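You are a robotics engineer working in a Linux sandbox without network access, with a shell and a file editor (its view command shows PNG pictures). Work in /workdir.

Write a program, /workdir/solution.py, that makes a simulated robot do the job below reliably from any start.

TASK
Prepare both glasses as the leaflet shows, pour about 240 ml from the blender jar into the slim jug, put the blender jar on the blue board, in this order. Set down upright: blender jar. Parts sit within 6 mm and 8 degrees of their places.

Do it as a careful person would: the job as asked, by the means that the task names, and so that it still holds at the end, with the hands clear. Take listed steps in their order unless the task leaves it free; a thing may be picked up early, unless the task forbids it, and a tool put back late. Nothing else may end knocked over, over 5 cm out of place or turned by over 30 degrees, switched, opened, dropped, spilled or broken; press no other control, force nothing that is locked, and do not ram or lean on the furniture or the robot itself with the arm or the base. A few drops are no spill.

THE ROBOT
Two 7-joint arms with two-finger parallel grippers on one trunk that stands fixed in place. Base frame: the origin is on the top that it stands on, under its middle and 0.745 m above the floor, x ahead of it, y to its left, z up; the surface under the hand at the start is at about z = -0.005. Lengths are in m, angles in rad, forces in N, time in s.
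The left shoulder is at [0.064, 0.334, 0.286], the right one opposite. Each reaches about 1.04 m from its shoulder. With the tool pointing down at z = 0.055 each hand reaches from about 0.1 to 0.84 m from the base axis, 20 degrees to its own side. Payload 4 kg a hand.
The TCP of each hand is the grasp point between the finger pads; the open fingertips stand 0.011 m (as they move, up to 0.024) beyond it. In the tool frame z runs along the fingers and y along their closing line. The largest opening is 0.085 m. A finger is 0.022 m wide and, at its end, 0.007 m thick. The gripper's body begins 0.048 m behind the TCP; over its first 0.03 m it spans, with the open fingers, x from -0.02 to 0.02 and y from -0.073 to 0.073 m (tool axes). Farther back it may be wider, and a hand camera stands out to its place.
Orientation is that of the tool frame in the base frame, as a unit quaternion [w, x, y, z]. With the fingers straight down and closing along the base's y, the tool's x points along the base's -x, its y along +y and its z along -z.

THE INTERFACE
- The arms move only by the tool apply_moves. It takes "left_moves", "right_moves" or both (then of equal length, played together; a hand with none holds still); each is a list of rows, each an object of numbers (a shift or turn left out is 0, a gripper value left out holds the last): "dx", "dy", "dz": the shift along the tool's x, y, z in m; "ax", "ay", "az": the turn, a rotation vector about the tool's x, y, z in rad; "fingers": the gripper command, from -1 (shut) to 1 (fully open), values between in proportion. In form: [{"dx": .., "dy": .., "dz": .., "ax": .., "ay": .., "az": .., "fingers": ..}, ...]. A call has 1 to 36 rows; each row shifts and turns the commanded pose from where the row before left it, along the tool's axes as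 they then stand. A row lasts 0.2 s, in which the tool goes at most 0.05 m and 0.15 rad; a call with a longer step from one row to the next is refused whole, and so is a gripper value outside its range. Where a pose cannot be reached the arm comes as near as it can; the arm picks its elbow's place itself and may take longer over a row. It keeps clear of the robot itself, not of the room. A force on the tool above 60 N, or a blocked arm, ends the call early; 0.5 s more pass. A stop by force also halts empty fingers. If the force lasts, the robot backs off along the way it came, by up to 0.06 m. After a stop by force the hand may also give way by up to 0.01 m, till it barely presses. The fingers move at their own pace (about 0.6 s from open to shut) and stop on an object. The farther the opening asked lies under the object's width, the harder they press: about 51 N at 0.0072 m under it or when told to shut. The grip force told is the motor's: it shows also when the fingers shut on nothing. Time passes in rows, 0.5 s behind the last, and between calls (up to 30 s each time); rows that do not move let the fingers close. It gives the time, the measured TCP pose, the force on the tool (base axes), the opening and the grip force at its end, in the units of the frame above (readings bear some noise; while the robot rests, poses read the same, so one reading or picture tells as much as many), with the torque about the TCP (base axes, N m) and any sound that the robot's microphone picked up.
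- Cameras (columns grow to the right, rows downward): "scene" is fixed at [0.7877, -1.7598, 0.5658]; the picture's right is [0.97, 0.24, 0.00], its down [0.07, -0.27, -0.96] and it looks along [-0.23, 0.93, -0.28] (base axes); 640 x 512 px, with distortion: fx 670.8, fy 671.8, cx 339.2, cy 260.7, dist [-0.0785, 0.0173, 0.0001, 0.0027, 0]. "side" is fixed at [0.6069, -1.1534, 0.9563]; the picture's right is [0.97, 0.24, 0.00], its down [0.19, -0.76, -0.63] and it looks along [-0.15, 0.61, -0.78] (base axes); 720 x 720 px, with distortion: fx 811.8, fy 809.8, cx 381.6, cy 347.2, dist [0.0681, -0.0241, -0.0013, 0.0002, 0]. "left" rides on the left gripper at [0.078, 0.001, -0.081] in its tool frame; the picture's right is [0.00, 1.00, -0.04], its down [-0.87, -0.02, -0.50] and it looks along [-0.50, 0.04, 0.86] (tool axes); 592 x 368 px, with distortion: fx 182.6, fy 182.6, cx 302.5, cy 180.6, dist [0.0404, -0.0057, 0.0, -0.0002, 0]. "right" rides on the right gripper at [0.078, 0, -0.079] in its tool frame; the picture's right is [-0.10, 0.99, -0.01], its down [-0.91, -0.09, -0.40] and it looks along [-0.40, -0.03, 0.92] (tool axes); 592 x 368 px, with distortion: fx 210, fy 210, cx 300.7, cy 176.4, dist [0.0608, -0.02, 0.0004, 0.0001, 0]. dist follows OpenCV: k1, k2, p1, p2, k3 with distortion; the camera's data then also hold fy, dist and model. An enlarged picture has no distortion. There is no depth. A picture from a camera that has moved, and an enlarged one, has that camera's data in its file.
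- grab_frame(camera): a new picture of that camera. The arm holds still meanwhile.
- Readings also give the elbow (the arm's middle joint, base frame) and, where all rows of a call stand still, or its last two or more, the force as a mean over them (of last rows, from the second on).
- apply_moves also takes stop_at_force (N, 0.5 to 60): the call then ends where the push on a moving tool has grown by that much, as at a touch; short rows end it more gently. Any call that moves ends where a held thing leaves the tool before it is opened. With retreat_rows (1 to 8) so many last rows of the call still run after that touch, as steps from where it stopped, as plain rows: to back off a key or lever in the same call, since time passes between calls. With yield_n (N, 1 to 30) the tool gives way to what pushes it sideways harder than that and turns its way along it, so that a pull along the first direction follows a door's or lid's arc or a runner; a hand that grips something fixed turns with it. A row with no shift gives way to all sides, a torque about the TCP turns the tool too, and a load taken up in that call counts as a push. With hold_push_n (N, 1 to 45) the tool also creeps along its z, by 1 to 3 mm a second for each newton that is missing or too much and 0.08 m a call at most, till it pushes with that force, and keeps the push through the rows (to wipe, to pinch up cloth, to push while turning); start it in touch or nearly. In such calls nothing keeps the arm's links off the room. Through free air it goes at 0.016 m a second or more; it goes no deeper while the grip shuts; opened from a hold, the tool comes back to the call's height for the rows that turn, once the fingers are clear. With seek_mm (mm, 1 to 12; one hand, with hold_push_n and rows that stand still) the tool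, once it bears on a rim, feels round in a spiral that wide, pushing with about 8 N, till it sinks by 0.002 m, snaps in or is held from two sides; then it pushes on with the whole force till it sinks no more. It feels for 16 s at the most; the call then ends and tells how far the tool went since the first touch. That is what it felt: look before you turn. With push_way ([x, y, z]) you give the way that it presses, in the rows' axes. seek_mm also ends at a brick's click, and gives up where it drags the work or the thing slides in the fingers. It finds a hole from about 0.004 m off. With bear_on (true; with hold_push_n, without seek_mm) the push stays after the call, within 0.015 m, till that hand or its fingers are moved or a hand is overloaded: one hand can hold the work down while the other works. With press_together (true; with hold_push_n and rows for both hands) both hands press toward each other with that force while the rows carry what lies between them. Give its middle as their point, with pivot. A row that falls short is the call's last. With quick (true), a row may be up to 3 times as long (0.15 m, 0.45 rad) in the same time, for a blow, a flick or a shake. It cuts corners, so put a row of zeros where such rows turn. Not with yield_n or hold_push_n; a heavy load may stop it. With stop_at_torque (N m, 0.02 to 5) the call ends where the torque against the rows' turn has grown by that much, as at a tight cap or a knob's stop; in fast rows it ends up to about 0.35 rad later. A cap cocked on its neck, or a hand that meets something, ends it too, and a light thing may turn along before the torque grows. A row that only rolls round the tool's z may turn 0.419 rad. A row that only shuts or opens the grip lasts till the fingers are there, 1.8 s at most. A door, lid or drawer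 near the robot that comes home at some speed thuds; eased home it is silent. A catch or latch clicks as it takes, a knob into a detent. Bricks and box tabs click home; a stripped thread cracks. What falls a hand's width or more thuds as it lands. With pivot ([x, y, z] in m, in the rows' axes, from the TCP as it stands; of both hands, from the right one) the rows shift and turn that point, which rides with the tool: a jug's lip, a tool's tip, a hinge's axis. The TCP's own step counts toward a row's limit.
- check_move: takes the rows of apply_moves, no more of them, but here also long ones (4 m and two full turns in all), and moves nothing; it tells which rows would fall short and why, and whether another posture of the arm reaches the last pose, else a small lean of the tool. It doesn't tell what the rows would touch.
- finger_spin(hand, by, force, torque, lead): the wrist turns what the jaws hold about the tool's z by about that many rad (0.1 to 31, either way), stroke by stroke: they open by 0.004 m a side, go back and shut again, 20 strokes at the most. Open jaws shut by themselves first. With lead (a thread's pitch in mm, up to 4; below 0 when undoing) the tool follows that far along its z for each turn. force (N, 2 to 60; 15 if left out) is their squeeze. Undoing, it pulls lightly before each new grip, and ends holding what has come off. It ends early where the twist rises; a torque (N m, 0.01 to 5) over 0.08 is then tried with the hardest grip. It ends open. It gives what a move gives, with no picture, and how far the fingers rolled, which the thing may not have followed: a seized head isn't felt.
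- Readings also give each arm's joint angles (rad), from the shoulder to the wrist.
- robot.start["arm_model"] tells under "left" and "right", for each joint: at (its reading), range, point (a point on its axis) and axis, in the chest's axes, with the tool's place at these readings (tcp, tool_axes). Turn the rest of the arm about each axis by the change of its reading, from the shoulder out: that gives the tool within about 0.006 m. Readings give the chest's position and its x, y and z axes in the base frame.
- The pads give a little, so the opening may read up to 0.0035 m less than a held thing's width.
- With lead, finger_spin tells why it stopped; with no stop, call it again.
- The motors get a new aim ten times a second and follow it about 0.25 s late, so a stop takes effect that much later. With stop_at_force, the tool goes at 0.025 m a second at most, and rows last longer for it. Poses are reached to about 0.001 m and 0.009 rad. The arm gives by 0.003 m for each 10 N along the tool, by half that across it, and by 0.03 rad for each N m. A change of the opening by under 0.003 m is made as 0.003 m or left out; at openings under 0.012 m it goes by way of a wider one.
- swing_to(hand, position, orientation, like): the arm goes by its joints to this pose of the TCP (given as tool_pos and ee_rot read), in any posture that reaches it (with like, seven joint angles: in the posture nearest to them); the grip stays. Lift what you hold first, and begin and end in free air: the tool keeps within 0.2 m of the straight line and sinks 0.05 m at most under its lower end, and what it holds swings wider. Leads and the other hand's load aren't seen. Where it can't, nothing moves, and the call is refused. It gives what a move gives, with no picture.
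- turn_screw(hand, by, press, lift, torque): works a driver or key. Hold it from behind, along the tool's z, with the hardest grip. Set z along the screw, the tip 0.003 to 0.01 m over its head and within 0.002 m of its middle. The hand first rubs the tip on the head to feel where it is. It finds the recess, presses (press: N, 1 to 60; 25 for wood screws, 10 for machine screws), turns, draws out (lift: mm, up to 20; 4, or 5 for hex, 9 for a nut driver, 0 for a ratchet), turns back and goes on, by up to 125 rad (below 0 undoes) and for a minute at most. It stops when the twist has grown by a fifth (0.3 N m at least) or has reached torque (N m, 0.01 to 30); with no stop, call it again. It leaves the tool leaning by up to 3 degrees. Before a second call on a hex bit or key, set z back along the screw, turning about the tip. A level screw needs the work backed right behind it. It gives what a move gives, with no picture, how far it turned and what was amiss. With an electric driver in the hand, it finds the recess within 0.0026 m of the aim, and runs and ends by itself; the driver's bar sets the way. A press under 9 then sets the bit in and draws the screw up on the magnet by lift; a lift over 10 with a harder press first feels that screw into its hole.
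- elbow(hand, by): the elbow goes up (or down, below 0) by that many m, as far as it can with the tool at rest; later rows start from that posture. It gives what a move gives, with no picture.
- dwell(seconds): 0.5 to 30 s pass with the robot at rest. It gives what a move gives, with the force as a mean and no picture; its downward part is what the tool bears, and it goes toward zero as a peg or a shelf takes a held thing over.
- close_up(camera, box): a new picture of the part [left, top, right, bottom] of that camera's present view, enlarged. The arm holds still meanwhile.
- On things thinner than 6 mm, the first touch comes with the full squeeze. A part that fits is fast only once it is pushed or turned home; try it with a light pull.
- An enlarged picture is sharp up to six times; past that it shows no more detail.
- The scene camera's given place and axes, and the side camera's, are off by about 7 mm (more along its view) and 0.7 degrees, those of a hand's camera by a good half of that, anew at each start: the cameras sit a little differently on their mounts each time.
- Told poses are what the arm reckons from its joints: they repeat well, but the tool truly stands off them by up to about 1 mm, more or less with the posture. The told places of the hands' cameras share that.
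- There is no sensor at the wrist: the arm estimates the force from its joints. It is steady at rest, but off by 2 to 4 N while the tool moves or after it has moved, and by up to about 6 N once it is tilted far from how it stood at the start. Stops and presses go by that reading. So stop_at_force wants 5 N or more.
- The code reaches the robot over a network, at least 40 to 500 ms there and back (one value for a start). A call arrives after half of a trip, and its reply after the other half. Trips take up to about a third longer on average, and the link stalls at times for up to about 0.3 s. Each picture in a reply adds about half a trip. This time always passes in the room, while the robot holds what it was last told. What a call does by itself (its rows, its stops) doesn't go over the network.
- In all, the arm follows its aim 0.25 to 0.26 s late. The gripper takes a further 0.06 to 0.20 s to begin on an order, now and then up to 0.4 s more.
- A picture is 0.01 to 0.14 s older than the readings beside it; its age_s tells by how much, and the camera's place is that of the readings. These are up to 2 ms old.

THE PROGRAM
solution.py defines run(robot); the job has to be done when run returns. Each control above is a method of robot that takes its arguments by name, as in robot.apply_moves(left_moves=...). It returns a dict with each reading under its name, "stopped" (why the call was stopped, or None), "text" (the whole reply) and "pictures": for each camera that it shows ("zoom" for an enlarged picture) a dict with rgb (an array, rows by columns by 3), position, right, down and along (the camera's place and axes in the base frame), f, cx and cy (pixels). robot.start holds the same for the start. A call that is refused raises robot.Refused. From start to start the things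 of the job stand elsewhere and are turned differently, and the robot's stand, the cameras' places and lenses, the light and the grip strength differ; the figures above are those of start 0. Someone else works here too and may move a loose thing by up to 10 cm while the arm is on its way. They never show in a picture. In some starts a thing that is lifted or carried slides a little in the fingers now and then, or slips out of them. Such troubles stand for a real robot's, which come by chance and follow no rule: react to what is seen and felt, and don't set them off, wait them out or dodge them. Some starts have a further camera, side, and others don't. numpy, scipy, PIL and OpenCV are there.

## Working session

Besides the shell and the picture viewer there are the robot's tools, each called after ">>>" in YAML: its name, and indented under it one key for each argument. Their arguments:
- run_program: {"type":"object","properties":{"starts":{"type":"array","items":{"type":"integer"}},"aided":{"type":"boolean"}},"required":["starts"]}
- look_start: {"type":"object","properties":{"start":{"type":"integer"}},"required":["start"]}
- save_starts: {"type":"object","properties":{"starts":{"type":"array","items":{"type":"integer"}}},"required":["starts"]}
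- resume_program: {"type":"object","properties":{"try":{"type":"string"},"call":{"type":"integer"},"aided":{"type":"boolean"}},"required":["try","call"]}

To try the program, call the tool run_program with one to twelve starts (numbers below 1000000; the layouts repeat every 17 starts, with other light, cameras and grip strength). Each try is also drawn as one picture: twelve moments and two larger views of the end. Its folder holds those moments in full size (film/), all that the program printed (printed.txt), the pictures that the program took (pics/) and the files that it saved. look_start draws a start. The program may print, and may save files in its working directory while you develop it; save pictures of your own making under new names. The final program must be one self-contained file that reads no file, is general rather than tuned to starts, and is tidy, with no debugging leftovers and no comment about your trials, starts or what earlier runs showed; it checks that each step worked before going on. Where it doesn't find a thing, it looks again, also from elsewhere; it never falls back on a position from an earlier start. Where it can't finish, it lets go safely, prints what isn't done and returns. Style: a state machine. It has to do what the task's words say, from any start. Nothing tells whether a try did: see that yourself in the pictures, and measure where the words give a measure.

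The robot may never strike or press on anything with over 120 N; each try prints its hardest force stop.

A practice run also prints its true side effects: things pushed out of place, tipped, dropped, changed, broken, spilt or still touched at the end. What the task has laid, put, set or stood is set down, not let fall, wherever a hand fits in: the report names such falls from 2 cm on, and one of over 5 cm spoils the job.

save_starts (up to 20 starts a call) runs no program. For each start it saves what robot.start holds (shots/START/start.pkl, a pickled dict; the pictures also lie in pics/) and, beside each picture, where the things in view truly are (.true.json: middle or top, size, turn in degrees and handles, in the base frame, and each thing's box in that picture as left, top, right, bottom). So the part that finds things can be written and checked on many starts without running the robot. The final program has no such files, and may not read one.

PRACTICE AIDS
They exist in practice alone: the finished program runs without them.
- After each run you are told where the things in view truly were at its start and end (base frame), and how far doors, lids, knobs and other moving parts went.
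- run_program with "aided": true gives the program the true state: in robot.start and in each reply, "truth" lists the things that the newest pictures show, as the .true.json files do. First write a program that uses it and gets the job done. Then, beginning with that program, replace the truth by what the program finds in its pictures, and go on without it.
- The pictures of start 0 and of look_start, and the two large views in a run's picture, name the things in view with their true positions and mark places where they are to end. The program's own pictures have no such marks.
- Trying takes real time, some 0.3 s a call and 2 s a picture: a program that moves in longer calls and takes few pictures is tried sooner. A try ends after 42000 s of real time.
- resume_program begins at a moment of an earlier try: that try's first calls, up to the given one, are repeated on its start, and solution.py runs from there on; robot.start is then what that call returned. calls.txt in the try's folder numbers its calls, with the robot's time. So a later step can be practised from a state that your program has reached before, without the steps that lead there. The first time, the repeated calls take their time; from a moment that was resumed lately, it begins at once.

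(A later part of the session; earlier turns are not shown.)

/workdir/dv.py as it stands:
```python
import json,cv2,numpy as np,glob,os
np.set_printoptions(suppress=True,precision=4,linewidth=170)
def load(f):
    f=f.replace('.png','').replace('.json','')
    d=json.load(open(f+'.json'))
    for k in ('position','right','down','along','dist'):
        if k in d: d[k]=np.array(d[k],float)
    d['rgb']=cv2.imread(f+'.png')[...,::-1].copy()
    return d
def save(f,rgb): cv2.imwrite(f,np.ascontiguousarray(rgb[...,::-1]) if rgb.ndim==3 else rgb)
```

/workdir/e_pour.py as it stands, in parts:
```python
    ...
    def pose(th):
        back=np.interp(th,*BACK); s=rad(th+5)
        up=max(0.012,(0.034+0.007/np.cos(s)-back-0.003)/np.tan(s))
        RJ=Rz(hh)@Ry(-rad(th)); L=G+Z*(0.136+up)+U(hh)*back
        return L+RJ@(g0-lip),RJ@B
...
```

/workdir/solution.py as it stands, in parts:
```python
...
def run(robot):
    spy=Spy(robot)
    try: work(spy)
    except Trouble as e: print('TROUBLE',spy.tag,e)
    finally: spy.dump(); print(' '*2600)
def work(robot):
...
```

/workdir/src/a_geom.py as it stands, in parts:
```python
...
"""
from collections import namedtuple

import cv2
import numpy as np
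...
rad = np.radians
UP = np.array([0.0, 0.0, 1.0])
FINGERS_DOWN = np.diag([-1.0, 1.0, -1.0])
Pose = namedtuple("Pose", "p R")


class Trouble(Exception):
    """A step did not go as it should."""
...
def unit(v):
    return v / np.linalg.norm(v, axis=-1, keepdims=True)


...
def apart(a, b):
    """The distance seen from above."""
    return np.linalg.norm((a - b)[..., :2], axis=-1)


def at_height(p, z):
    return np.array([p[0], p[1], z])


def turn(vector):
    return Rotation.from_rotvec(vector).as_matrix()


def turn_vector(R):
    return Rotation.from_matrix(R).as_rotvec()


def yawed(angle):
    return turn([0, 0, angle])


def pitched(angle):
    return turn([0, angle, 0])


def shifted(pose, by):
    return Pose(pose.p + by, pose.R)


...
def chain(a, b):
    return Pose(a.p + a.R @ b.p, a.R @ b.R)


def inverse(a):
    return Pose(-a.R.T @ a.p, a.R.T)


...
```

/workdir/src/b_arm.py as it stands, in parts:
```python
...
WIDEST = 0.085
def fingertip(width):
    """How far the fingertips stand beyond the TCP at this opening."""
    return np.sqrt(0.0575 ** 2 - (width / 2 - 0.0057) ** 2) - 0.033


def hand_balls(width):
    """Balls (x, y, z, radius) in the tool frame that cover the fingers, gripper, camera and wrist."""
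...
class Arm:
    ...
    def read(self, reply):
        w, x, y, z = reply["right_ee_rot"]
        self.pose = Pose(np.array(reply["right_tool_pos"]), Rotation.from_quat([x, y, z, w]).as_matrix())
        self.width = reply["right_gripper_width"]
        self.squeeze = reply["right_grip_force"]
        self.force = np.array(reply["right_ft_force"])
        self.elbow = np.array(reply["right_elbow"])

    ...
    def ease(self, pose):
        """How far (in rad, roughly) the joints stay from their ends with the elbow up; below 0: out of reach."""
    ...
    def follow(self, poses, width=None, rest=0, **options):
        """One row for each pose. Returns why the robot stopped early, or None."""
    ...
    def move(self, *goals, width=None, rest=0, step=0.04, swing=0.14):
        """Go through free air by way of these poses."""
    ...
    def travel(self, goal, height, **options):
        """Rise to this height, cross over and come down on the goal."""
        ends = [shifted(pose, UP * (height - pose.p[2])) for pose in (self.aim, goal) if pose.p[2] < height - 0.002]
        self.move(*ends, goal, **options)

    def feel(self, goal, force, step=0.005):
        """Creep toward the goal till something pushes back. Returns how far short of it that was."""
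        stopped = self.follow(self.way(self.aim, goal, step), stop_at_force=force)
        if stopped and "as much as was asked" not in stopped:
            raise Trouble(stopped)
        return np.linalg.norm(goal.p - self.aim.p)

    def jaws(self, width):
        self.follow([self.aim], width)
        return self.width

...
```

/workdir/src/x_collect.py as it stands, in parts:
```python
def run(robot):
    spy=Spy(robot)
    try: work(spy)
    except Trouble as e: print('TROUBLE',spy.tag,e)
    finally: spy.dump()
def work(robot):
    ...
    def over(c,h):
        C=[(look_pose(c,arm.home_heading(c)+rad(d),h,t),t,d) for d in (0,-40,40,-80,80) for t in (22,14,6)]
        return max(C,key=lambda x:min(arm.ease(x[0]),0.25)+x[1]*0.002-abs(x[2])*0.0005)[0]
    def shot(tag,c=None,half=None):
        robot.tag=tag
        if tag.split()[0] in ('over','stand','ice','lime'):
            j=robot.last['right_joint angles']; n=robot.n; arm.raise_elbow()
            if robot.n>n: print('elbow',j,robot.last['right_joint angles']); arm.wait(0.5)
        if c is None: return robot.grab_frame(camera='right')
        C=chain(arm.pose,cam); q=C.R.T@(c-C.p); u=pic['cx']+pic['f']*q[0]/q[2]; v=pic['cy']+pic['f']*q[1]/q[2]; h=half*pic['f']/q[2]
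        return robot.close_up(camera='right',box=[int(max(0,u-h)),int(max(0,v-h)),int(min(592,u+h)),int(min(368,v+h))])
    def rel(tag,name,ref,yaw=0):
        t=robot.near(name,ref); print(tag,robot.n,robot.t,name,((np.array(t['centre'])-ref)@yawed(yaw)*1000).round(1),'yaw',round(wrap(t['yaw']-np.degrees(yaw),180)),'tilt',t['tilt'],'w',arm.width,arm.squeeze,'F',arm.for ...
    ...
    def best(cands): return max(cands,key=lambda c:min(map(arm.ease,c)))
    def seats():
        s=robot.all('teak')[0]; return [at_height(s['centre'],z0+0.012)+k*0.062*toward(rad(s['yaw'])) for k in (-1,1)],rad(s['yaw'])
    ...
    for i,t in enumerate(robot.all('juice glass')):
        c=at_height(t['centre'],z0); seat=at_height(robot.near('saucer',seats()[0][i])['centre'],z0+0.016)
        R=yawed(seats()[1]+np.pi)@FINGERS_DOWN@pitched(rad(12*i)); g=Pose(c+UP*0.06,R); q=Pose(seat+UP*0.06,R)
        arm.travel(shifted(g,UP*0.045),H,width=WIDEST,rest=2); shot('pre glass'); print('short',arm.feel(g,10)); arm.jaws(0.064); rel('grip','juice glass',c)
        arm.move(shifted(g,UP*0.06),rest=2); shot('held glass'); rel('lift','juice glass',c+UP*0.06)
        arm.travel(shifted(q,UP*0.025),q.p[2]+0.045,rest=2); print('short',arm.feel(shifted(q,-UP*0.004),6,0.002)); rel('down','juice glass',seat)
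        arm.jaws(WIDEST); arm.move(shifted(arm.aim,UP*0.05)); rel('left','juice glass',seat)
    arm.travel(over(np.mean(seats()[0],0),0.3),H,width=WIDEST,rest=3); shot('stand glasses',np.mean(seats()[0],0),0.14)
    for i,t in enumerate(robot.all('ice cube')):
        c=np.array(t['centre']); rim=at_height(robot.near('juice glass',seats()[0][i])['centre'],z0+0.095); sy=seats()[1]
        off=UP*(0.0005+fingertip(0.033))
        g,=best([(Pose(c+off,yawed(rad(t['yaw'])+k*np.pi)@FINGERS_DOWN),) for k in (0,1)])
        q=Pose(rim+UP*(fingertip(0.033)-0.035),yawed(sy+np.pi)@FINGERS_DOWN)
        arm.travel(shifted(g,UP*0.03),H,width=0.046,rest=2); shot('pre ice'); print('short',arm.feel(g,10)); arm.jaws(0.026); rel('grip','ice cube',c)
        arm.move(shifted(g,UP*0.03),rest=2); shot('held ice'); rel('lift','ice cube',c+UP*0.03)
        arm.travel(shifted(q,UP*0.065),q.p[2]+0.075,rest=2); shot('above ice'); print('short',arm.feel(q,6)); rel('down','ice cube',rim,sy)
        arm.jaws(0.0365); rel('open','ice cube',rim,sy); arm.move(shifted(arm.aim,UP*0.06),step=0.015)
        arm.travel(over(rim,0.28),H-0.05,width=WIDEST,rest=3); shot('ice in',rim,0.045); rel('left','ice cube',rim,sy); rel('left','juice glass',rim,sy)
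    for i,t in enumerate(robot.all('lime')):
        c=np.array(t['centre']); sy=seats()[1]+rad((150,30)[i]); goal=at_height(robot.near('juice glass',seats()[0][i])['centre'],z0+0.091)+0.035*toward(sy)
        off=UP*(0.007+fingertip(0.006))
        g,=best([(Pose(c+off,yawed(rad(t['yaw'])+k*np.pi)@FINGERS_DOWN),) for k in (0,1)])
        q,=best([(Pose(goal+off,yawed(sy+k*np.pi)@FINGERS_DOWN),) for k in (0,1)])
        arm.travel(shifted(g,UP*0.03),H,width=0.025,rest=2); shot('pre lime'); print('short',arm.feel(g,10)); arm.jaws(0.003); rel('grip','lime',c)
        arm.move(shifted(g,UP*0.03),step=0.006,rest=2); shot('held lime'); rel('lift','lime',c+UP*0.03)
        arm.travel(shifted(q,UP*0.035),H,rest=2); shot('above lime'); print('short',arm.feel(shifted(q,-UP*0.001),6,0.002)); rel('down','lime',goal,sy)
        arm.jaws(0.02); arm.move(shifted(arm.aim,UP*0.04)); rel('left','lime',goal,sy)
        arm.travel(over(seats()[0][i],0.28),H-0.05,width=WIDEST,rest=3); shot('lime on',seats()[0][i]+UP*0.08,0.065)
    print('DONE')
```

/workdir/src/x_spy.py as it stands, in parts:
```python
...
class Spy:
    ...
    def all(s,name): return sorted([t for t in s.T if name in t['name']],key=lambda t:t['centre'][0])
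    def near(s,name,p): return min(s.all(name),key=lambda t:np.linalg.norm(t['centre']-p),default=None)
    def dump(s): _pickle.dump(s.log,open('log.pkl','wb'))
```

View /workdir/tmp/a.png

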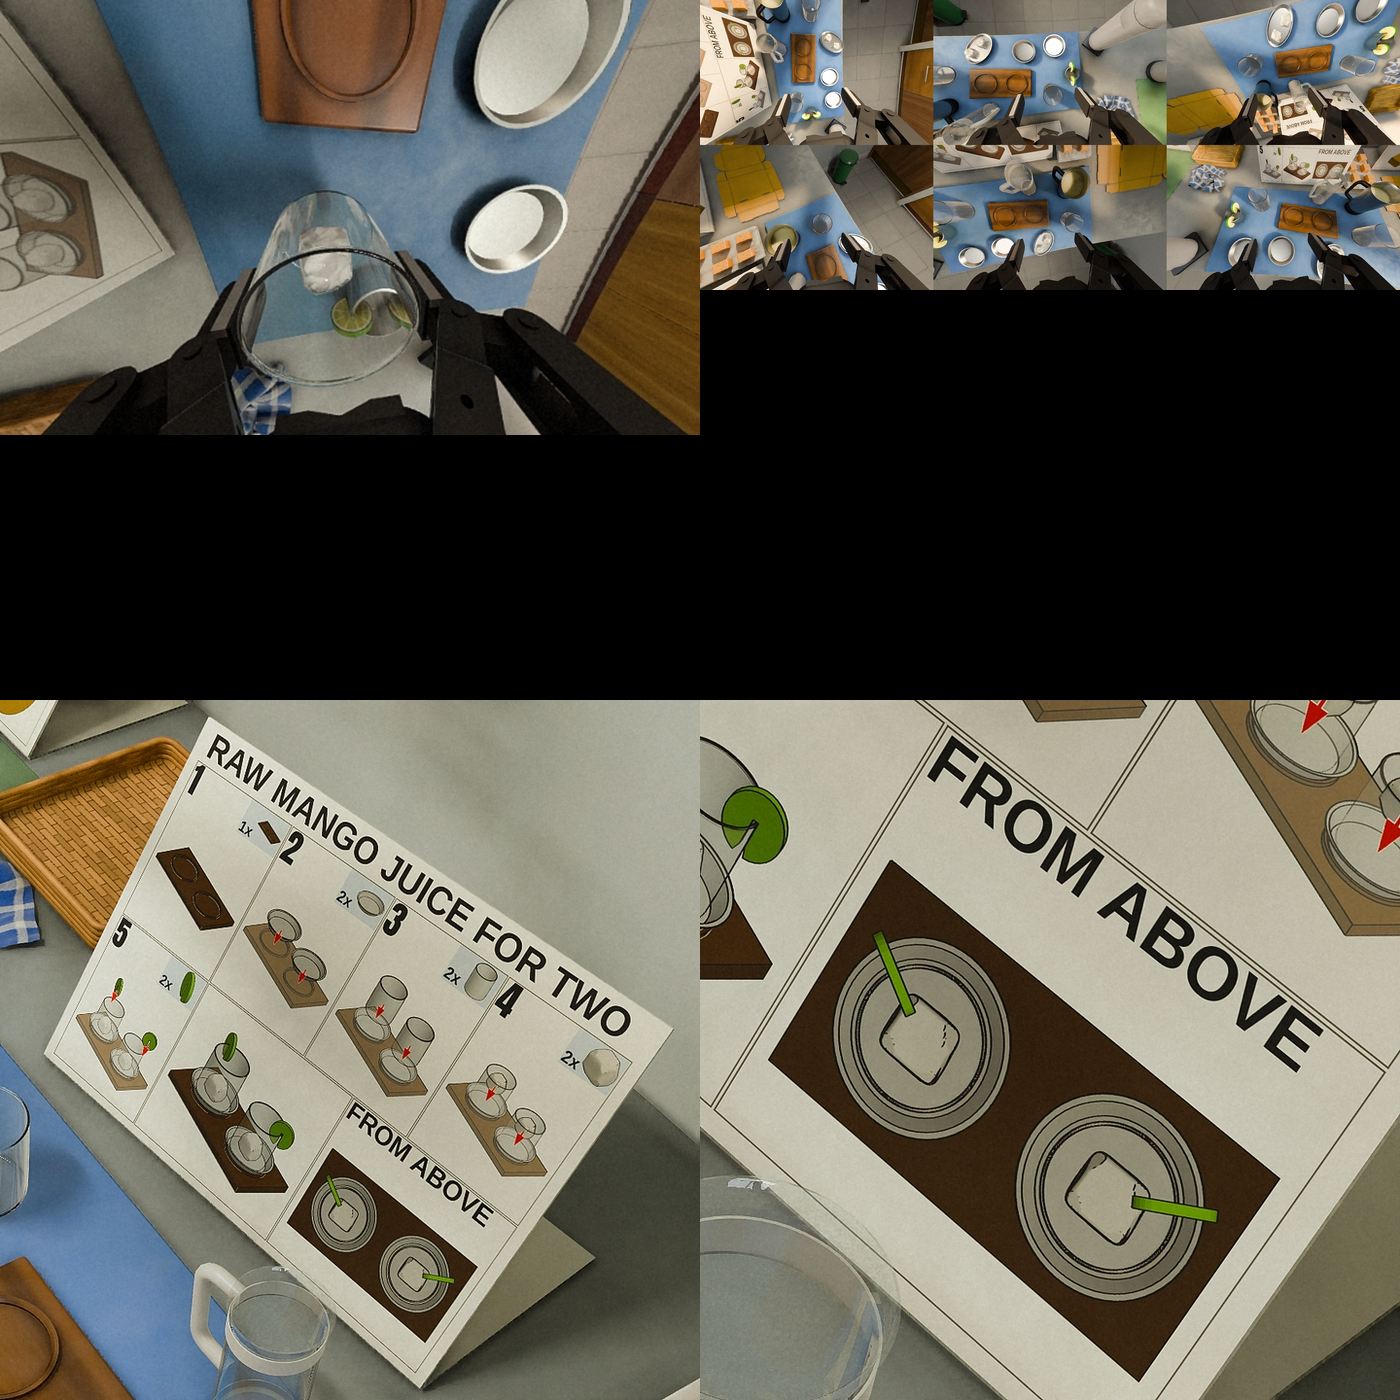

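```bash
cd /workdir && python3 - <<'E'
s=open('src/x_collect.py').read()
a=s.index("    for i,t in enumerate(robot.all('ice cube')):"); b=s.index("    for i,t in enumerate(robot.all('lime')):")
new='''    for i,t in enumerate(robot.all('ice cube')):
        c=np.array(t['centre']); rim=at_height(robot.near('juice glass',seats()[0][i])['centre'],z0+0.095); sy=seats()[1]
        cube=Pose(c,yawed(rad(t['yaw']))); drop=Pose(rim+yawed(sy)@[0.003,-0.0005,-0.030],yawed(sy)@pitched(rad(4)))
        holds=[Pose(np.array([-0.003,0,fingertip(0.033)-0.001]),pitched(rad(-4))@yawed(k*np.pi)@FINGERS_DOWN) for k in (0,1)]
        g,q=best([(chain(cube,h),chain(drop,h)) for h in holds]); print('ease',arm.ease(g),arm.ease(q))
        arm.travel(shifted(g,UP*0.03),H,width=0.046,rest=2); shot('pre ice'); arm.feel(g,10); arm.jaws(0.026); rel('grip','ice cube',c)
        arm.travel(shifted(q,UP*0.065),q.p[2]+0.075,rest=2); shot('above ice',q.p+UP*0.042,0.035); print('short',arm.feel(q,6)); rel('down','ice cube',rim,sy)
        arm.jaws(0.038); arm.jaws(0.026); arm.move(shifted(arm.aim,UP*0.06),step=0.015)
        arm.travel(over(rim,0.28),H-0.05,width=WIDEST,rest=3); shot('ice in',rim-UP*0.03,0.045); rel('LEFT','ice cube',rim,sy); rel('left','juice glass',rim,sy)
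        g=Pose(rim-UP*0.016,yawed(sy+np.pi)@FINGERS_DOWN@pitched(rad(20))); print('ease',arm.ease(g))
        arm.travel(shifted(g,UP*0.045),0); arm.feel(g,10); arm.jaws(0.064); rel('regrip','ice cube',rim,sy)
        up=shifted(g,UP*0.007); arm.move(up,step=0.003,rest=2); P=rim-UP*0.06
        def off(): return (np.array(robot.near('ice cube',rim)['centre'])-robot.near('juice glass',rim)['centre'])*[1,1,0]
        shot('rock',P+UP*0.01,0.04)
        aim=-0.008*unit(off()+[1e-4,0,0]); th=3.0; rec=[]
        for n in range(24):
            o=off()
            if apart(o,aim)<0.002:
                shot('rock',P+UP*0.01,0.04)
                if not aim.any(): break
                aim=np.zeros(3)
            T=turn(np.cross(UP,unit(aim-o))*rad(th)); arm.follow([Pose(P+T@(up.p-P),T@up.R),up],rest=1)
            d=(off()-o)@unit(aim-o); rec.append('%.1f:%.0f(%.0f)'%(th,d*1000,apart(off(),aim)*1000))
            th+=0.4 if d<0.0006 else 0.15 if d<0.0015 else -0.2 if d>0.004 else 0
        print('ROCK',*rec)
        arm.feel(shifted(g,-UP*0.003),6,0.002); arm.jaws(WIDEST); arm.move(shifted(arm.aim,UP*0.05)); rel('ROCKED','ice cube',rim,sy); rel('left','juice glass',rim,sy)
        arm.travel(over(rim,0.28),H-0.05,width=WIDEST,rest=3); shot('ice in',rim-UP*0.03,0.045)
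'''
s=s[:a]+new+s[b:]
s=s.replace("finally: spy.dump()","finally: spy.dump(); print(' '*2600)").replace("    print('DONE')","    for i in (0,1): rel('END','ice cube',seats()[0][i],seats()[1])\n    print('DONE')")
open('src/x_collect.py','w').write(s)
E
cat src/a_geom.py src/b_arm.py src/x_spy.py src/x_collect.py > solution.py
```

```text
(no output)
```

>>> run_program:
  starts: [0,3,7,13,22]
  aided: true

```text
start 0: the program ran to its end; ended at 293 s after 173 calls; force stops 0; side effects: none; picture: runs/018_start0/film.png
truly, at the start (base frame, m): teak glass stand middle [0.495, -0.567, 0.015], turned -46.0 degrees; steel glass saucer middle [0.329, -0.613, 0.016], turned 149.0 degrees; juice glass middle [0.403, -0.371, 0.046], turned -48.0 degrees; big ice cube middle [0.431, -0.733, 0.026], turned 97.0 degrees; lime wheel middle [0.266, -0.385, 0.043], turned -136.0 degrees; steel glass saucer middle [0.242, -0.499, 0.016], turned 26.0 degrees; juice glass middle [0.576, -0.788, 0.046], turned -6.0 degrees; big ice cube middle [0.502, -0.741, 0.026], turned 24.0 degrees; lime wheel middle [0.312, -0.34, 0.043], turned -136.0 degrees; blender jar middle [0.702, -0.66, 0.064], turned 172.0 degrees; slim jug middle [0.622, -0.522, 0.075], turned 143.0 degrees; blue board middle [0.481, -0.581, 0.001], turned -46.0 degrees; basket middle [0.441, 0.072, 0.01], turned 134.0 degrees; napkin middle [0.29, -0.076, 0.01], its own corners [[0.307, -0.128, -0.004], [0.215, -0.087, 0.018], [0.233, -0.087, 0.009], [0.383, -0.077, -0.004]], 29% lying open; juice leaflet middle [0.642, -0.266, 0.128], turned -38.0 degrees
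truly, at the end (base frame, m): teak glass stand middle [0.495, -0.567, 0.015], turned -46.0 degrees; steel glass saucer middle [0.538, -0.612, 0.028], turned 149.0 degrees; juice glass middle [0.455, -0.522, 0.062], turned -48.0 degrees; big ice cube middle [0.453, -0.522, 0.042], turned -44.0 degrees; lime wheel middle [0.396, -0.431, 0.01], turned -156.0 degrees; steel glass saucer middle [0.452, -0.521, 0.028], turned 25.0 degrees; juice glass middle [0.541, -0.612, 0.062], turned -6.0 degrees; big ice cube middle [0.542, -0.613, 0.042], turned -46.0 degrees; lime wheel middle [0.574, -0.622, 0.097], turned 164.0 degrees; blender jar middle [0.702, -0.66, 0.064], turned 172.0 degrees; slim jug middle [0.622, -0.522, 0.075], turned 143.0 degrees; blue board middle [0.481, -0.581, 0.001], turned -46.0 degrees; oval ice dish middle [0.467, -0.735, 0.013], turned -5.0 degrees; small steel cup middle [0.289, -0.363, 0.027], turned -46.0 degrees; juice leaflet middle [0.642, -0.266, 0.128], turned -38.0 degrees; mango sweet middle [0.837, -0.571, 0.041], turned 136.0 degrees
truly, parts that move: yellow sweet box right front ear turns from 90 (shut) to 0 (open) degrees: -0 at the start, -0 to -0 on the way, -0 at the end; yellow sweet box inner wall turns from 90 (shut) to 0 (open) degrees: 0 at the start, 0 to 0 on the way, 0 at the end

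start 3: the program ran to its end; ended at 286 s after 147 calls; force stops 0; side effects: none; picture: runs/018_start3/film.png
truly, at the start (base frame, m): teak glass stand middle [0.468, -0.56, 0.012], turned -47.0 degrees; steel glass saucer middle [0.298, -0.598, 0.013], turned -128.0 degrees; juice glass middle [0.376, -0.407, 0.044], turned -34.0 degrees; big ice cube middle [0.381, -0.746, 0.023], turned -157.0 degrees; lime wheel middle [0.245, -0.372, 0.04], turned -137.0 degrees; steel glass saucer middle [0.231, -0.475, 0.013], turned 38.0 degrees; juice glass middle [0.559, -0.75, 0.044], turned -48.0 degrees; big ice cube middle [0.423, -0.712, 0.023], turned -170.0 degrees; lime wheel middle [0.287, -0.333, 0.04], turned -137.0 degrees; blender jar middle [0.676, -0.655, 0.061], turned -174.0 degrees; slim jug middle [0.588, -0.512, 0.072], turned -172.0 degrees; blue board middle [0.454, -0.574, -0.002], turned -47.0 degrees; basket middle [0.412, 0.068, 0.007], turned 133.0 degrees; napkin middle [0.26, -0.079, 0.007], its own corners [[0.277, -0.131, -0.007], [0.185, -0.089, 0.016], [0.203, -0.09, 0.006], [0.353, -0.08, -0.007]], 29% lying open; juice leaflet middle [0.617, -0.267, 0.125], turned -43.0 degrees
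truly, at the end (base frame, m): teak glass stand middle [0.468, -0.56, 0.012], turned -47.0 degrees; steel glass saucer middle [0.511, -0.606, 0.025], turned -128.0 degrees; juice glass middle [0.425, -0.517, 0.06], turned -34.0 degrees; big ice cube middle [0.426, -0.518, 0.039], turned -45.0 degrees; lime wheel middle [0.245, -0.372, 0.04], turned -137.0 degrees; steel glass saucer middle [0.426, -0.516, 0.025], turned 39.0 degrees; juice glass middle [0.51, -0.608, 0.06], turned -48.0 degrees; big ice cube middle [0.51, -0.609, 0.039], turned -46.0 degrees; lime wheel middle [0.287, -0.333, 0.04], turned -137.0 degrees; blender jar middle [0.676, -0.655, 0.061], turned -174.0 degrees; slim jug middle [0.588, -0.512, 0.072], turned -172.0 degrees; blue board middle [0.454, -0.574, -0.002], turned -47.0 degrees; small steel cup middle [0.266, -0.352, 0.024], turned -47.0 degrees; napkin middle [0.26, -0.079, 0.007], its own corners [[0.277, -0.131, -0.007], [0.185, -0.089, 0.016], [0.203, -0.09, 0.006], [0.353, -0.08, -0.007]], 29% lying open; juice leaflet middle [0.617, -0.267, 0.125], turned -43.0 degrees; basket middle [0.412, 0.068, 0.007], turned 133.0 degrees
truly, parts that move: yellow sweet box right front ear turns from 90 (shut) to 0 (open) degrees: -0 at the start, -0 to -0 on the way, -0 at the end

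start 7: the program ran to its end; ended at 311 s after 166 calls; force stops 0; side effects: none; picture: runs/018_start7/film.png
truly, at the start (base frame, m): teak glass stand middle [0.552, -0.551, 0.015], turned -53.0 degrees; steel glass saucer middle [0.376, -0.58, 0.015], turned -125.0 degrees; juice glass middle [0.455, -0.348, 0.046], turned 89.0 degrees; big ice cube middle [0.525, -0.689, 0.026], turned -38.0 degrees; lime wheel middle [0.304, -0.37, 0.041], turned -134.0 degrees; steel glass saucer middle [0.278, -0.493, 0.015], turned -175.0 degrees; juice glass middle [0.638, -0.733, 0.046], turned 103.0 degrees; big ice cube middle [0.507, -0.742, 0.026], turned -174.0 degrees; lime wheel middle [0.343, -0.329, 0.041], turned -134.0 degrees; blender jar middle [0.773, -0.621, 0.063], turned -172.0 degrees; slim jug middle [0.647, -0.489, 0.074], turned 158.0 degrees; blue board middle [0.523, -0.561, 0.001], turned -44.0 degrees; napkin middle [0.304, -0.076, 0.009], its own corners [[0.323, -0.128, -0.005], [0.229, -0.091, 0.018], [0.248, -0.09, 0.008], [0.397, -0.073, -0.005]], 29% lying open; basket middle [0.448, 0.078, 0.01], turned 136.0 degrees; juice leaflet middle [0.695, -0.263, 0.127], turned -51.0 degrees
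truly, at the end (base frame, m): teak glass stand middle [0.552, -0.552, 0.015], turned -53.0 degrees; steel glass saucer middle [0.59, -0.603, 0.027], turned -124.0 degrees; juice glass middle [0.514, -0.506, 0.062], turned 88.0 degrees; big ice cube middle [0.592, -0.606, 0.041], turned -52.0 degrees; lime wheel middle [0.509, -0.472, 0.097], turned 97.0 degrees; steel glass saucer middle [0.514, -0.504, 0.027], turned -174.0 degrees; juice glass middle [0.592, -0.605, 0.062], turned 103.0 degrees; big ice cube middle [0.515, -0.506, 0.041], turned -53.0 degrees; lime wheel middle [0.624, -0.619, 0.097], turned 157.0 degrees; blender jar middle [0.773, -0.621, 0.063], turned -172.0 degrees; slim jug middle [0.647, -0.489, 0.074], turned 158.0 degrees; blue board middle [0.523, -0.561, 0.001], turned -44.0 degrees; oval ice dish middle [0.51, -0.714, 0.013], turned -96.0 degrees; small steel cup middle [0.324, -0.35, 0.026], turned -44.0 degrees; juice leaflet middle [0.695, -0.263, 0.127], turned -51.0 degrees; mango sweet middle [0.872, -0.547, 0.039], turned 138.0 degrees
truly, parts that move: yellow sweet box right front ear turns from 90 (shut) to 0 (open) degrees: -0 at the start, -0 to -0 on the way, -0 at the end

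start 13: the program ran to its end; ended at 310 s after 158 calls; force stops 0; side effects: none; picture: runs/018_start13/film.png
truly, at the start (base frame, m): teak glass stand middle [0.44, -0.56, 0.015], turned -61.0 degrees; steel glass saucer middle [0.286, -0.611, 0.016], turned -9.0 degrees; juice glass middle [0.38, -0.378, 0.047], turned 97.0 degrees; big ice cube middle [0.393, -0.736, 0.026], turned 23.0 degrees; lime wheel middle [0.231, -0.367, 0.042], turned -143.0 degrees; steel glass saucer middle [0.188, -0.472, 0.016], turned 40.0 degrees; juice glass middle [0.482, -0.778, 0.047], turned 178.0 degrees; big ice cube middle [0.323, -0.757, 0.026], turned 56.0 degrees; lime wheel middle [0.281, -0.33, 0.042], turned -143.0 degrees; blender jar middle [0.641, -0.684, 0.064], turned -21.0 degrees; slim jug middle [0.566, -0.558, 0.075], turned -63.0 degrees; blue board middle [0.418, -0.589, 0.001], turned -53.0 degrees; oval ice dish middle [0.357, -0.75, 0.013], turned -167.0 degrees; napkin middle [0.286, -0.093, 0.01], its own corners [[0.298, -0.147, -0.004], [0.21, -0.097, 0.019], [0.229, -0.1, 0.009], [0.379, -0.103, -0.004]], 29% lying open
truly, at the end (base frame, m): teak glass stand middle [0.44, -0.56, 0.015], turned -61.0 degrees; steel glass saucer middle [0.47, -0.615, 0.028], turned -10.0 degrees; juice glass middle [0.41, -0.506, 0.063], turned 97.0 degrees; big ice cube middle [0.472, -0.616, 0.042], turned -56.0 degrees; lime wheel middle [0.231, -0.367, 0.042], turned -143.0 degrees; steel glass saucer middle [0.409, -0.505, 0.028], turned 38.0 degrees; juice glass middle [0.471, -0.616, 0.063], turned 179.0 degrees; big ice cube middle [0.41, -0.506, 0.042], turned -59.0 degrees; lime wheel middle [0.281, -0.33, 0.042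], turned -143.0 degrees; blender jar middle [0.641, -0.684, 0.064], turned -21.0 degrees; slim jug middle [0.566, -0.558, 0.075], turned -63.0 degrees; blue board middle [0.418, -0.589, 0.001], turned -53.0 degrees; small steel cup middle [0.256, -0.348, 0.027], turned -53.0 degrees; napkin middle [0.286, -0.093, 0.01], its own corners [[0.298, -0.147, -0.004], [0.21, -0.097, 0.019], [0.229, -0.1, 0.009], [0.379, -0.103, -0.004]], 29% lying open; oval ice dish middle [0.357, -0.75, 0.013], turned -167.0 degrees; juice leaflet middle [0.681, -0.375, 0.128], turned -51.0 degrees
truly, parts that move: yellow sweet box right front ear turns from 90 (shut) to 0 (open) degrees: -0 at the start, -0 to -0 on the way, -0 at the end

start 22: the program ran to its end; ended at 210 s after 121 calls; force stops 0; side effects: none; picture: runs/018_start22/film.png
truly, at the start (base frame, m): teak glass stand middle [0.465, -0.546, 0.014], turned -48.0 degrees; steel glass saucer middle [0.294, -0.595, 0.015], turned -19.0 degrees; juice glass middle [0.381, -0.36, 0.046], turned 39.0 degrees; big ice cube middle [0.39, -0.742, 0.025], turned -125.0 degrees; lime wheel middle [0.245, -0.355, 0.041], turned -138.0 degrees; steel glass saucer middle [0.234, -0.466, 0.015], turned 167.0 degrees; juice glass middle [0.562, -0.763, 0.046], turned -142.0 degrees; big ice cube middle [0.43, -0.692, 0.025], turned -27.0 degrees; lime wheel middle [0.286, -0.317, 0.041], turned -138.0 degrees; blender jar middle [0.681, -0.66, 0.063], turned -118.0 degrees; slim jug middle [0.594, -0.513, 0.074], turned -179.0 degrees; blue board middle [0.451, -0.56, 0.0], turned -48.0 degrees; basket middle [0.44, 0.071, 0.009], turned 132.0 degrees; napkin middle [0.283, -0.071, 0.009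], its own corners [[0.299, -0.124, -0.005], [0.208, -0.08, 0.018], [0.227, -0.081, 0.008], [0.376, -0.075, -0.005]], 29% lying open; small steel cup middle [0.266, -0.336, 0.026], turned -48.0 degrees
truly, at the end (base frame, m): teak glass stand middle [0.465, -0.546, 0.014], turned -48.0 degrees; steel glass saucer middle [0.506, -0.591, 0.027], turned -20.0 degrees; juice glass middle [0.422, -0.502, 0.062], turned 39.0 degrees; big ice cube middle [0.421, -0.502, 0.041], turned -50.0 degrees; lime wheel middle [0.245, -0.355, 0.041], turned -138.0 degrees; steel glass saucer middle [0.423, -0.5, 0.027], turned 167.0 degrees; juice glass middle [0.506, -0.589, 0.062], turned -143.0 degrees; big ice cube middle [0.51, -0.599, 0.043], turned 27.0 degrees; lime wheel middle [0.286, -0.317, 0.041], turned -138.0 degrees; blender jar middle [0.681, -0.66, 0.063], turned -118.0 degrees; slim jug middle [0.594, -0.513, 0.074], turned -179.0 degrees; blue board middle [0.451, -0.56, 0.0], turned -48.0 degrees; oval ice dish middle [0.411, -0.723, 0.012], turned 60.0 degrees; juice leaflet middle [0.669, -0.331, 0.127], turned -46.0 degrees; mango sweet middle [0.813, -0.585, 0.039], turned -46.0 degrees; mango sweet middle [0.852, -0.636, 0.039], turned 131.0 degrees
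truly, parts that move: yellow sweet box right front ear turns from 90 (shut) to 0 (open) degrees: -0 at the start, -0 to -0 on the way, -0 at the end
```

```bash
cd /workdir && for s in 0 3 7 13 22; do echo == $s; grep -E "LEFT|ROCK|END|!!|TROUBLE|DONE|regrip|left.*lime" runs/018_start$s/printed.txt | sed 's/ w 0.*//' | cut -c1-330; done
```

```text
== 0
LEFT 95 171.8 ice cube [  7.1   0.1 -60. ] yaw 1 tilt 0
regrip 98 177.5 ice cube [  7.1   0.1 -60. ] yaw 2 tilt 0
ROCK 3.0:4(11) 3.0:6(5) 2.8:5(0) 2.6:3(4) 2.6:3(2) 2.6:4(2) 2.4:3(1)
ROCKED 112 192.5 ice cube [  0.7  -0.7 -60. ] yaw 2 tilt 0
LEFT 126 215.7 ice cube [  0.7   0.7 -60. ] yaw 1 tilt 0
regrip 129 221.4 ice cube [  0.7   0.7 -60. ] yaw 1 tilt 0
ROCK 3.0:9(2) 2.8:6(4) 2.6:5(1) 2.4:4(5) 2.4:4(1)
ROCKED 141 234.2 ice cube [  2.8   1.5 -60. ] yaw 0 tilt 0
!!MOVED 153 255.3 lime wheel [0.448, -0.484, 0.123] 104.0 -> [0.397, -0.43, 0.014] -160.0 96 hand [ 0.448  -0.4858  0.153 ]
left 154 256.3 lime [ 66.6  35.5 -88. ] yaw -80 tilt 90
left 169 285.2 lime [-0.5 -0.5 -1. ] yaw 0 tilt 0
END 173 292.6 ice cube [ 0.5  1.  23. ] yaw 2 tilt 0
END 173 292.6 ice cube [ 3.7  1.9 23. ] yaw 0 tilt 0
DONE
== 3
LEFT 95 193.5 ice cube [  2.3  -4.9 -60. ] yaw 2 tilt 0
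regrip 98 200.8 ice cube [  2.3  -4.9 -60. ] yaw 2 tilt 0
ROCK 3.0:2(11) 3.0:4(7) 2.8:4(3) 2.6:2(1) 2.6:2(5) 2.6:2(3) 2.6:4(1)
ROCKED 112 220.6 ice cube [  0.7  -0.7 -60. ] yaw 2 tilt 0
LEFT 126 250.3 ice cube [  4.3  -2.7 -60. ] yaw 1 tilt 0
regrip 129 257.3 ice cube [  4.3  -2.7 -60. ] yaw 1 tilt 0
ROCK 3.0:4(7) 2.8:4(4) 2.8:3(2) 2.8:4(4) 2.8:2(2) 2.8:5(3) 2.6:2(1)
ROCKED 143 276.9 ice cube [  2.2  -2.  -60. ] yaw 1 tilt 0
TROUBLE ice in the arm fell short
== 7
LEFT 91 181.7 ice cube [ -1.2  -1.6 -61. ] yaw 0 tilt 0
regrip 94 188.7 ice cube [ -1.2  -1.6 -61. ] yaw 0 tilt 0
ROCK 3.0:7(4) 2.8:7(3) 2.6:3(1) 2.6:5(4) 2.4:3(1)
ROCKED 106 204.1 ice cube [  0.6   0.8 -61. ] yaw 0 tilt 0
LEFT 120 228.9 ice cube [  1.6  -1.2 -61. ] yaw 0 tilt 0
regrip 123 235.6 ice cube [  1.6  -1.2 -61. ] yaw 0 tilt 0
ROCK 3.0:7(3) 2.8:5(2) 2.6:10(8) 2.4:7(3) 2.2:1(2) 2.3:5(4) 2.1:2(2) 2.1:3(1)
ROCKED 138 255.1 ice cube [  0.8  -0.6 -61. ] yaw 1 tilt 0
left 151 281.9 lime [-1.6  0.9 -1. ] yaw 0 tilt 0
left 164 308.2 lime [ 1.2 -0.9 -1. ] yaw 0 tilt 0
END 166 310.4 ice cube [ 3.  -1.9 22. ] yaw 0 tilt 0
END 166 310.4 ice cube [ 5.2 -0.6 22. ] yaw 1 tilt 0
DONE
== 13
LEFT 98 207.4 ice cube [  0.6  -7.2 -60. ] yaw 1 tilt 0
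regrip 101 214.7 ice cube [  0.6  -7.2 -60. ] yaw 1 tilt 0
ROCK 3.0:1(15) 3.1:0(15) 3.5:2(12) 3.5:2(11) 3.5:2(9) 3.5:2(7) 3.5:1(5) 3.7:3(3) 3.7:1(2) 3.8:3(1) 3.8:5(4) 3.6:1(4) 3.8:2(2) 3.8:3(1)
ROCKED 122 243.7 ice cube [  0.9  -0.5 -60. ] yaw 2 tilt 0
LEFT 136 271.4 ice cube [  3.   -2.8 -60. ] yaw 7 tilt 0
regrip 139 278.4 ice cube [  3.   -2.8 -60. ] yaw 7 tilt 0
ROCK 3.0:3(9) 3.0:2(7) 3.0:2(5) 3.0:2(3) 3.0:2(1) 3.0:3(4) 3.0:2(3) 3.0:2(1)
ROCKED 154 298.7 ice cube [  1.8   1.3 -60. ] yaw 5 tilt 0
TROUBLE ice in the arm fell short
== 22
LEFT 95 172.7 ice cube [ -3.9  -7.3 -60. ] yaw -2 tilt 0
regrip 98 179.1 ice cube [ -4.5  -8.  -60. ] yaw -2 tilt 0
ROCK 3.0:5(11) 2.8:7(4) 2.6:1(3) 2.7:2(1) 2.7:1(6) 2.9:4(2) 2.7:3(1)
ROCKED 112 195.4 ice cube [ -0.6  -2.2 -60. ] yaw -2 tilt 0
!!STOP 121 210.3 stopped in row 3 (right hand): the held thing left the tool; the commanded pose is now the measured one
!!SOUND 121 210.3 heard: thud
TROUBLE above ice stopped in row 3 (right hand): the held thing left the tool; the commanded pose is now the measured one
```

```bash
cd /workdir
for s in 0 22; do echo == $s; grep -E "^(lift|down)" runs/018_start$s/printed.txt | sed 's/ F .*//' | cut -c1-130; done; for s in 3 13; do tail -4 runs/018_start$s/calls.txt; done; ls runs/018_start3; python3 - <<'E'
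import pickle
for s in (3,13):
    L=pickle.load(open(f'/workdir/runs/018_start{s}/log.pkl','rb'))
    print([ (e['tag'],e['joints'][2]) for e in L])
    print(L[-1]['joints'])
E
```

```text
== 0
lift 43 84.6 saucer [-2.   0.3  5. ] yaw -74 tilt 1 w 0.0045 47.3
down 46 89.7 saucer [-1.4  0.3  9. ] yaw -74 tilt 1 w 0.0045 47.6
lift 54 100.4 saucer [1.  0.3 7. ] yaw 75 tilt 1 w 0.0045 47.3
down 57 105.9 saucer [0.4 0.  9. ] yaw 75 tilt 0 w 0.0045 47.1
lift 67 119.6 juice glass [ 1.  0. 40.] yaw -48 tilt 0 w 0.072 50.1
down 69 125.7 juice glass [ 1.  0. 39.] yaw -48 tilt 0 w 0.072 49.7
lift 77 136.9 juice glass [ 0.  0. 39.] yaw -6 tilt 0 w 0.0717 49.7
down 79 143.2 juice glass [ 1.  0. 39.] yaw -6 tilt 0 w 0.0717 49.9
down 90 165.7 ice cube [  1.4   0.  -30. ] yaw 1 tilt 4 w 0.0326 34.6
down 121 209.6 ice cube [  0.7   0.7 -35. ] yaw 0 tilt 3 w 0.0323 31.0
lift 149 246.8 lime [0. 1. 1.] yaw 44 tilt 0 w 0.0061 50.6
down 152 254.3 lime [ 2.6 -2.2 25. ] yaw 0 tilt 0 w 0.0061 49.9
lift 164 274.6 lime [0. 0. 0.] yaw 44 tilt 0 w 0.0061 50.7
down 167 283.2 lime [-0.8  0.4 -1. ] yaw 0 tilt 0 w 0.0061 50.0
== 22
lift 43 82.0 saucer [-1.1 -0.9  5. ] yaw 70 tilt 1 w 0.0048 64.4
down 46 87.4 saucer [ 0.  -0.5  9. ] yaw 70 tilt 0 w 0.0048 64.5
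lift 54 98.8 saucer [-1.  -0.3  5. ] yaw 88 tilt 1 w 0.0048 64.1
down 57 104.4 saucer [-0.9 -0.8  9. ] yaw 88 tilt 0 w 0.0048 64.4
lift 67 119.5 juice glass [-1. -1. 39.] yaw 39 tilt 0 w 0.0728 66.7
down 69 125.9 juice glass [ 0. -1. 40.] yaw 39 tilt 0 w 0.0728 66.5
lift 77 138.2 juice glass [-1.  0. 40.] yaw 38 tilt 0 w 0.0724 67.4
down 79 144.5 juice glass [ 1. -1. 40.] yaw 38 tilt 0 w 0.0724 66.9
down 90 166.3 ice cube [ -2.   -2.2 -32. ] yaw 0 tilt 2 w 0.0328 40.4
144 279.2 s apply_moves
145 279.6 s close_up
146 284.7 s apply_moves
147 286.0 s swing_to
155 301.6 s apply_moves
156 301.9 s close_up
157 306.3 s apply_moves
158 310.0 s swing_to
calls.txt
film
film.png
log.pkl
pics
printed.txt
solution.py
[('survey', -0.204), ('survey', -0.154), ('survey', -0.11), ('survey', -0.03), ('survey', -0.983), ('survey', -1.37), ('over teak', -0.672), ('over saucer', -0.494), ('over saucer', -0.372), ('over juice glass', -0.66), ('over juice glass', -0.555), ('over ice cube', -0.595), ('over ice cube', -0.614), ('over lime', -0.792), ('over blender', -0.511), ('over slim', -0.597), ('pre saucer', -0.75), ('held saucer', -0.778), ('above saucer', -0.752), ('pre saucer', -0.674), ('held saucer', -0.681), ('above saucer', -0.682), ('stand saucers', -0.586), ('pre glass', -0.464), ('held glass', -0.497), ('pre glass', -0.37), ('held glass', -0.384), ('stand glasses', -0.586), ('pre ice', 0.072), ('above ice', -0.494), ('ice in', -0.26), ('rock', -0.028), ('rock', -0.028), ('rock', 0.0), ('ice in', -0.225), ('pre ice', 0.099), ('above ice', -0.452), ('ice in', -0.55), ('rock', -0.185), ('rock', -0.234), ('rock', -0.213), ('ice in', -0.581)]
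[-0.974, 0.414, -0.581, 1.864, 0.379, 0.71, -0.354]
[('survey', -0.225), ('survey', -0.199), ('survey', -0.15), ('survey', -0.066), ('survey', -1.018), ('survey', -1.414), ('over teak', -0.763), ('over saucer', -0.185), ('over saucer', -0.312), ('over juice glass', -0.634), ('over juice glass', -0.625), ('over ice cube', -0.686), ('over ice cube', 0.541), ('over lime', 0.178), ('over blender', 0.49), ('over slim', 0.538), ('pre saucer', 0.426), ('held saucer', 0.415), ('above saucer', 0.323), ('pre saucer', 0.452), ('held saucer', 0.442), ('above saucer', 0.358), ('stand saucers', 0.763), ('pre glass', 0.656), ('held glass', 0.682), ('pre glass', 0.623), ('held glass', 0.625), ('stand glasses', 0.674), ('pre ice', 0.871), ('above ice', -0.07), ('ice in', 0.394), ('rock', 0.541), ('rock', 0.557), ('rock', 0.585), ('ice in', 0.593), ('pre ice', 0.075), ('above ice', 0.49), ('ice in', 0.384), ('rock', 0.494), ('rock', 0.499), ('rock', 0.497), ('ice in', 0.384)]
[-0.321, 0.302, 0.384, 1.986, -0.218, 0.637, 0.225]
```

```bash
cd /workdir && cat > src/c_view.py <<'E'

# ---------------------------------------------------------------- pictures

class View:
    """One picture with its camera. `hidden` are balls (x, y, z, radius) in the camera's frame that block it."""

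    def __init__(self, picture, mount=STILL, hidden=()):
        self.rgb = np.ascontiguousarray(picture["rgb"], np.uint8)
        axes = np.column_stack([picture[axis] for axis in ("right", "down", "along")])
        self.told = Pose(np.array(picture["position"], float), axes)
        self.pose = chain(self.told, mount)
        self.focal = np.array([picture["f"], picture.get("fy", picture["f"])], float)
        self.centre = np.array([picture["cx"], picture["cy"]], float)
        self.dist = np.array(picture.get("dist", np.zeros(5)), float)
        rows, columns = self.rgb.shape[:2]
        rays = self.rays(np.dstack(np.meshgrid(np.arange(2, columns, 4), np.arange(2, rows, 4))))
        clear = np.ones(rays.shape[:2], np.float32)
        for ball in hidden:
            distance = np.linalg.norm(ball[:3])
            clear[rays @ ball[:3] > np.sqrt(distance ** 2 - ball[3] ** 2)] = 0
        self.clear = cv2.resize(clear, (columns, rows))

    def rays(self, pixels):
        """Unit sight lines in the camera's frame."""
        flat = (np.reshape(pixels, (-1, 1, 2)) - self.centre) / self.focal
        flat = cv2.undistortPoints(flat, np.eye(3), self.dist)[:, 0]
        return unit(np.column_stack([flat, np.ones(len(flat))])).reshape(*np.shape(pixels)[:-1], 3)

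    def project(self, points):
        local = (points - self.pose.p) @ self.pose.R
        depth = np.maximum(local[..., 2], np.hypot(local[..., 0], local[..., 1]) / 2)
        x, y = local[..., 0] / depth, local[..., 1] / depth
        k1, k2, p1, p2 = self.dist[:4]
        r2 = x * x + y * y
        gain = 1 + r2 * (k1 + k2 * r2) + 2 * (p1 * y + p2 * x) + 9 * (r2 > 3)
        return np.stack([x * gain + p2 * r2, y * gain + p1 * r2], axis=-1) * self.focal + self.centre

    def sample(self, points, blur=0.0):
        """The colours at a grid of points, and whether each is in sight."""
        at = self.project(points).astype(np.float32)
        rgb = self.rgb.astype(np.float32)
        if blur > 0.5:
            rgb = cv2.GaussianBlur(rgb, (0, 0), blur)
        return (cv2.remap(rgb, at, None, cv2.INTER_LINEAR, borderMode=cv2.BORDER_REPLICATE),
                cv2.remap(self.clear, at, None, cv2.INTER_LINEAR))


def camera_mount(views):
    """How the hand camera truly sits against its told place: the fit that makes sight lines to the same spots meet."""
    sift = cv2.SIFT_create(contrastThreshold=0.02)
    spots = []
    for view in views:
        keys, looks = sift.detectAndCompute(view.rgb, (view.clear > 0.99).astype(np.uint8))
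        if len(keys) > 10:
            spots.append((view, view.rays(cv2.KeyPoint_convert(keys) - 0.25), looks))
    pairs = []
    for (a, rays_a, looks_a), (b, rays_b, looks_b) in combinations(spots, 2):
        same = [m for m, rival in cv2.BFMatcher().knnMatch(looks_a, looks_b, k=2) if m.distance < 0.8 * rival.distance]
        pairs.append((a.told, b.told, rays_a[[m.queryIdx for m in same]], rays_b[[m.trainIdx for m in same]]))

    def mount(x):
        return Pose(x[:3] * 0.003, turn(x[3:] * 0.006))

    def misses(x):
        found = []
        for a, b, rays_a, rays_b in pairs:
            a, b = chain(a, mount(x)), chain(b, mount(x))
            normal_a, normal_b = np.cross(a.p - b.p, rays_a @ a.R.T), np.cross(a.p - b.p, rays_b @ b.R.T)
            found.append(np.sum(normal_a * (rays_b @ b.R.T), 1) / np.sqrt(np.sum(normal_a ** 2 + normal_b ** 2, 1)))
        return np.concatenate(found) / 0.0015

    x = np.zeros(6)
    for limit in (20, 3):
        good = np.abs(misses(x)) < limit
        x = least_squares(lambda x: np.r_[misses(x)[good], x / 2], x, loss="cauchy").x
    if good.sum() < 40:
        raise Trouble("too little is seen to check the hand camera's mount")
    return mount(x)
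E
python3 - <<'E'
s=open('/workdir/src/a_geom.py').read()
s=s.replace('from collections import namedtuple\n','from collections import namedtuple\nfrom itertools import combinations, product\n').replace('Pose = namedtuple("Pose", "p R")\n','Pose = namedtuple("Pose", "p R")\nSTILL = Pose(np.zeros(3), np.eye(3))\n')
open('/workdir/src/a_geom.py','w').write(s)
E
cat > lab.py <<'E'
import glob,pickle,time,sys
for f in sorted(glob.glob('/workdir/src/[a-w]_*.py')): exec(compile(open(f).read(),f,'exec'))
from dv import load,save
def tool(e):
    w,x,y,z=e['rot']; return Pose(np.array(e['pos']),Rotation.from_quat([x,y,z,w]).as_matrix())
def entries(run):
    L=pickle.load(open(run+'/log.pkl','rb')); F=[f for f in sorted(glob.glob(run+'/pics/*.png')) if '/000_' not in f]
    for e,f in zip(L,F): e['file']=f
    return L[:len(F)]
def mkview(e,mount=STILL):
    d=load(e['file']); cam=chain(inverse(Pose(d['position'],np.c_[d['right'],d['down'],d['along']])),tool(e))
    b=hand_balls(e['width']); b=b[b[:,2]>-0.085]
    return View(d,mount,np.c_[b[:,:3]@cam.R.T+cam.p,b[:,3]+0.004])
def tr(e,name): return sorted([t for t in e['truth'] if name in t['name']],key=lambda t:t['centre'][0])
RUNS=sorted(glob.glob('runs/012_*')+glob.glob('runs/018_*'))
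def mounted(run):
    import os
    f='tmp/'+run.split('/')[1]+'.mount'; L=entries(run)
    if not os.path.exists(f): pickle.dump(tuple(camera_mount([mkview(e) for e in L if e['tag']=='survey'][:6])),open(f,'wb'))
    return L,Pose(*pickle.load(open(f,'rb')))
def sheet(f,ims,cols):
    h=max(i.shape[0] for i in ims); w=max(i.shape[1] for i in ims); W=np.zeros((h*-(-len(ims)//cols),w*cols,3),np.uint8)
    for k,i in enumerate(ims): W[k//cols*h:k//cols*h+i.shape[0],k%cols*w:k%cols*w+i.shape[1]]=np.clip(i if i.ndim==3 else i[...,None],0,255)
    save(f,W)
E
python3 - <<'E'
exec(open('lab.py').read())
for run in RUNS:
    L=entries(run); V=[mkview(e) for e in L if e['tag']=='survey']; t=time.time(); m=camera_mount(V); t=time.time()-t
    out=[m]+[camera_mount([V[i] for i in s]) for s in ((0,1,3,4),(0,2,3,5))]
    print(run,*['%s %s |'%((m.p*1000).round(1),np.degrees(turn_vector(m.R)).round(2)) for m in out],round(t,1))
E
```

```text
runs/012_start1 [-1.9  1.6 -1.7] [ 0.03 -0.21 -0.08] | [ 1.8 -0.6  9.4] [-0.14 -0.52 -0.01] | [ 0.3  0.2 -2.1] [-0.08 -0.37  0.28] | 0.4
runs/012_start11 [ 3.5  2.6 -5.6] [ 0.07  0.28 -0.31] | [ 3.1  2.4 -0.7] [ 0.    0.48 -0.15] | [ 3.2  2.7 -6.2] [ 0.08  0.41 -0.34] | 0.4
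runs/012_start5 [-1.8  1.3 -3.1] [-0.04  0.09  0.22] | [-0.7  0.2 -1.5] [-0.23  0.02  0.34] | [-1.2  1.5 -3.4] [0.01 0.13 0.28] | 0.3
runs/012_start9 [4.6 3.1 7.5] [ 0.26 -0.12 -0.02] | [ 3.6  6.5 -0.2] [ 0.61 -0.15 -0.17] | [3.4 3.9 6.3] [ 0.31  0.07 -0.15] | 0.4
runs/018_start0 [-2.8  1.2  1.3] [ 0.41  0.25 -0.08] | [-0.6 -0.  -2. ] [ 0.2  -0.29 -0.24] | [-2.2  1.5  1.5] [ 0.45  0.22 -0.05] | 0.4Traceback (most recent call last):
  File "<stdin>", line 4, in <module>
  File "/workdir/src/c_view.py", line 77, in camera_mount
    raise Trouble("too little is seen to check the hand camera's mount")
Trouble: too little is seen to check the hand camera's mount
```

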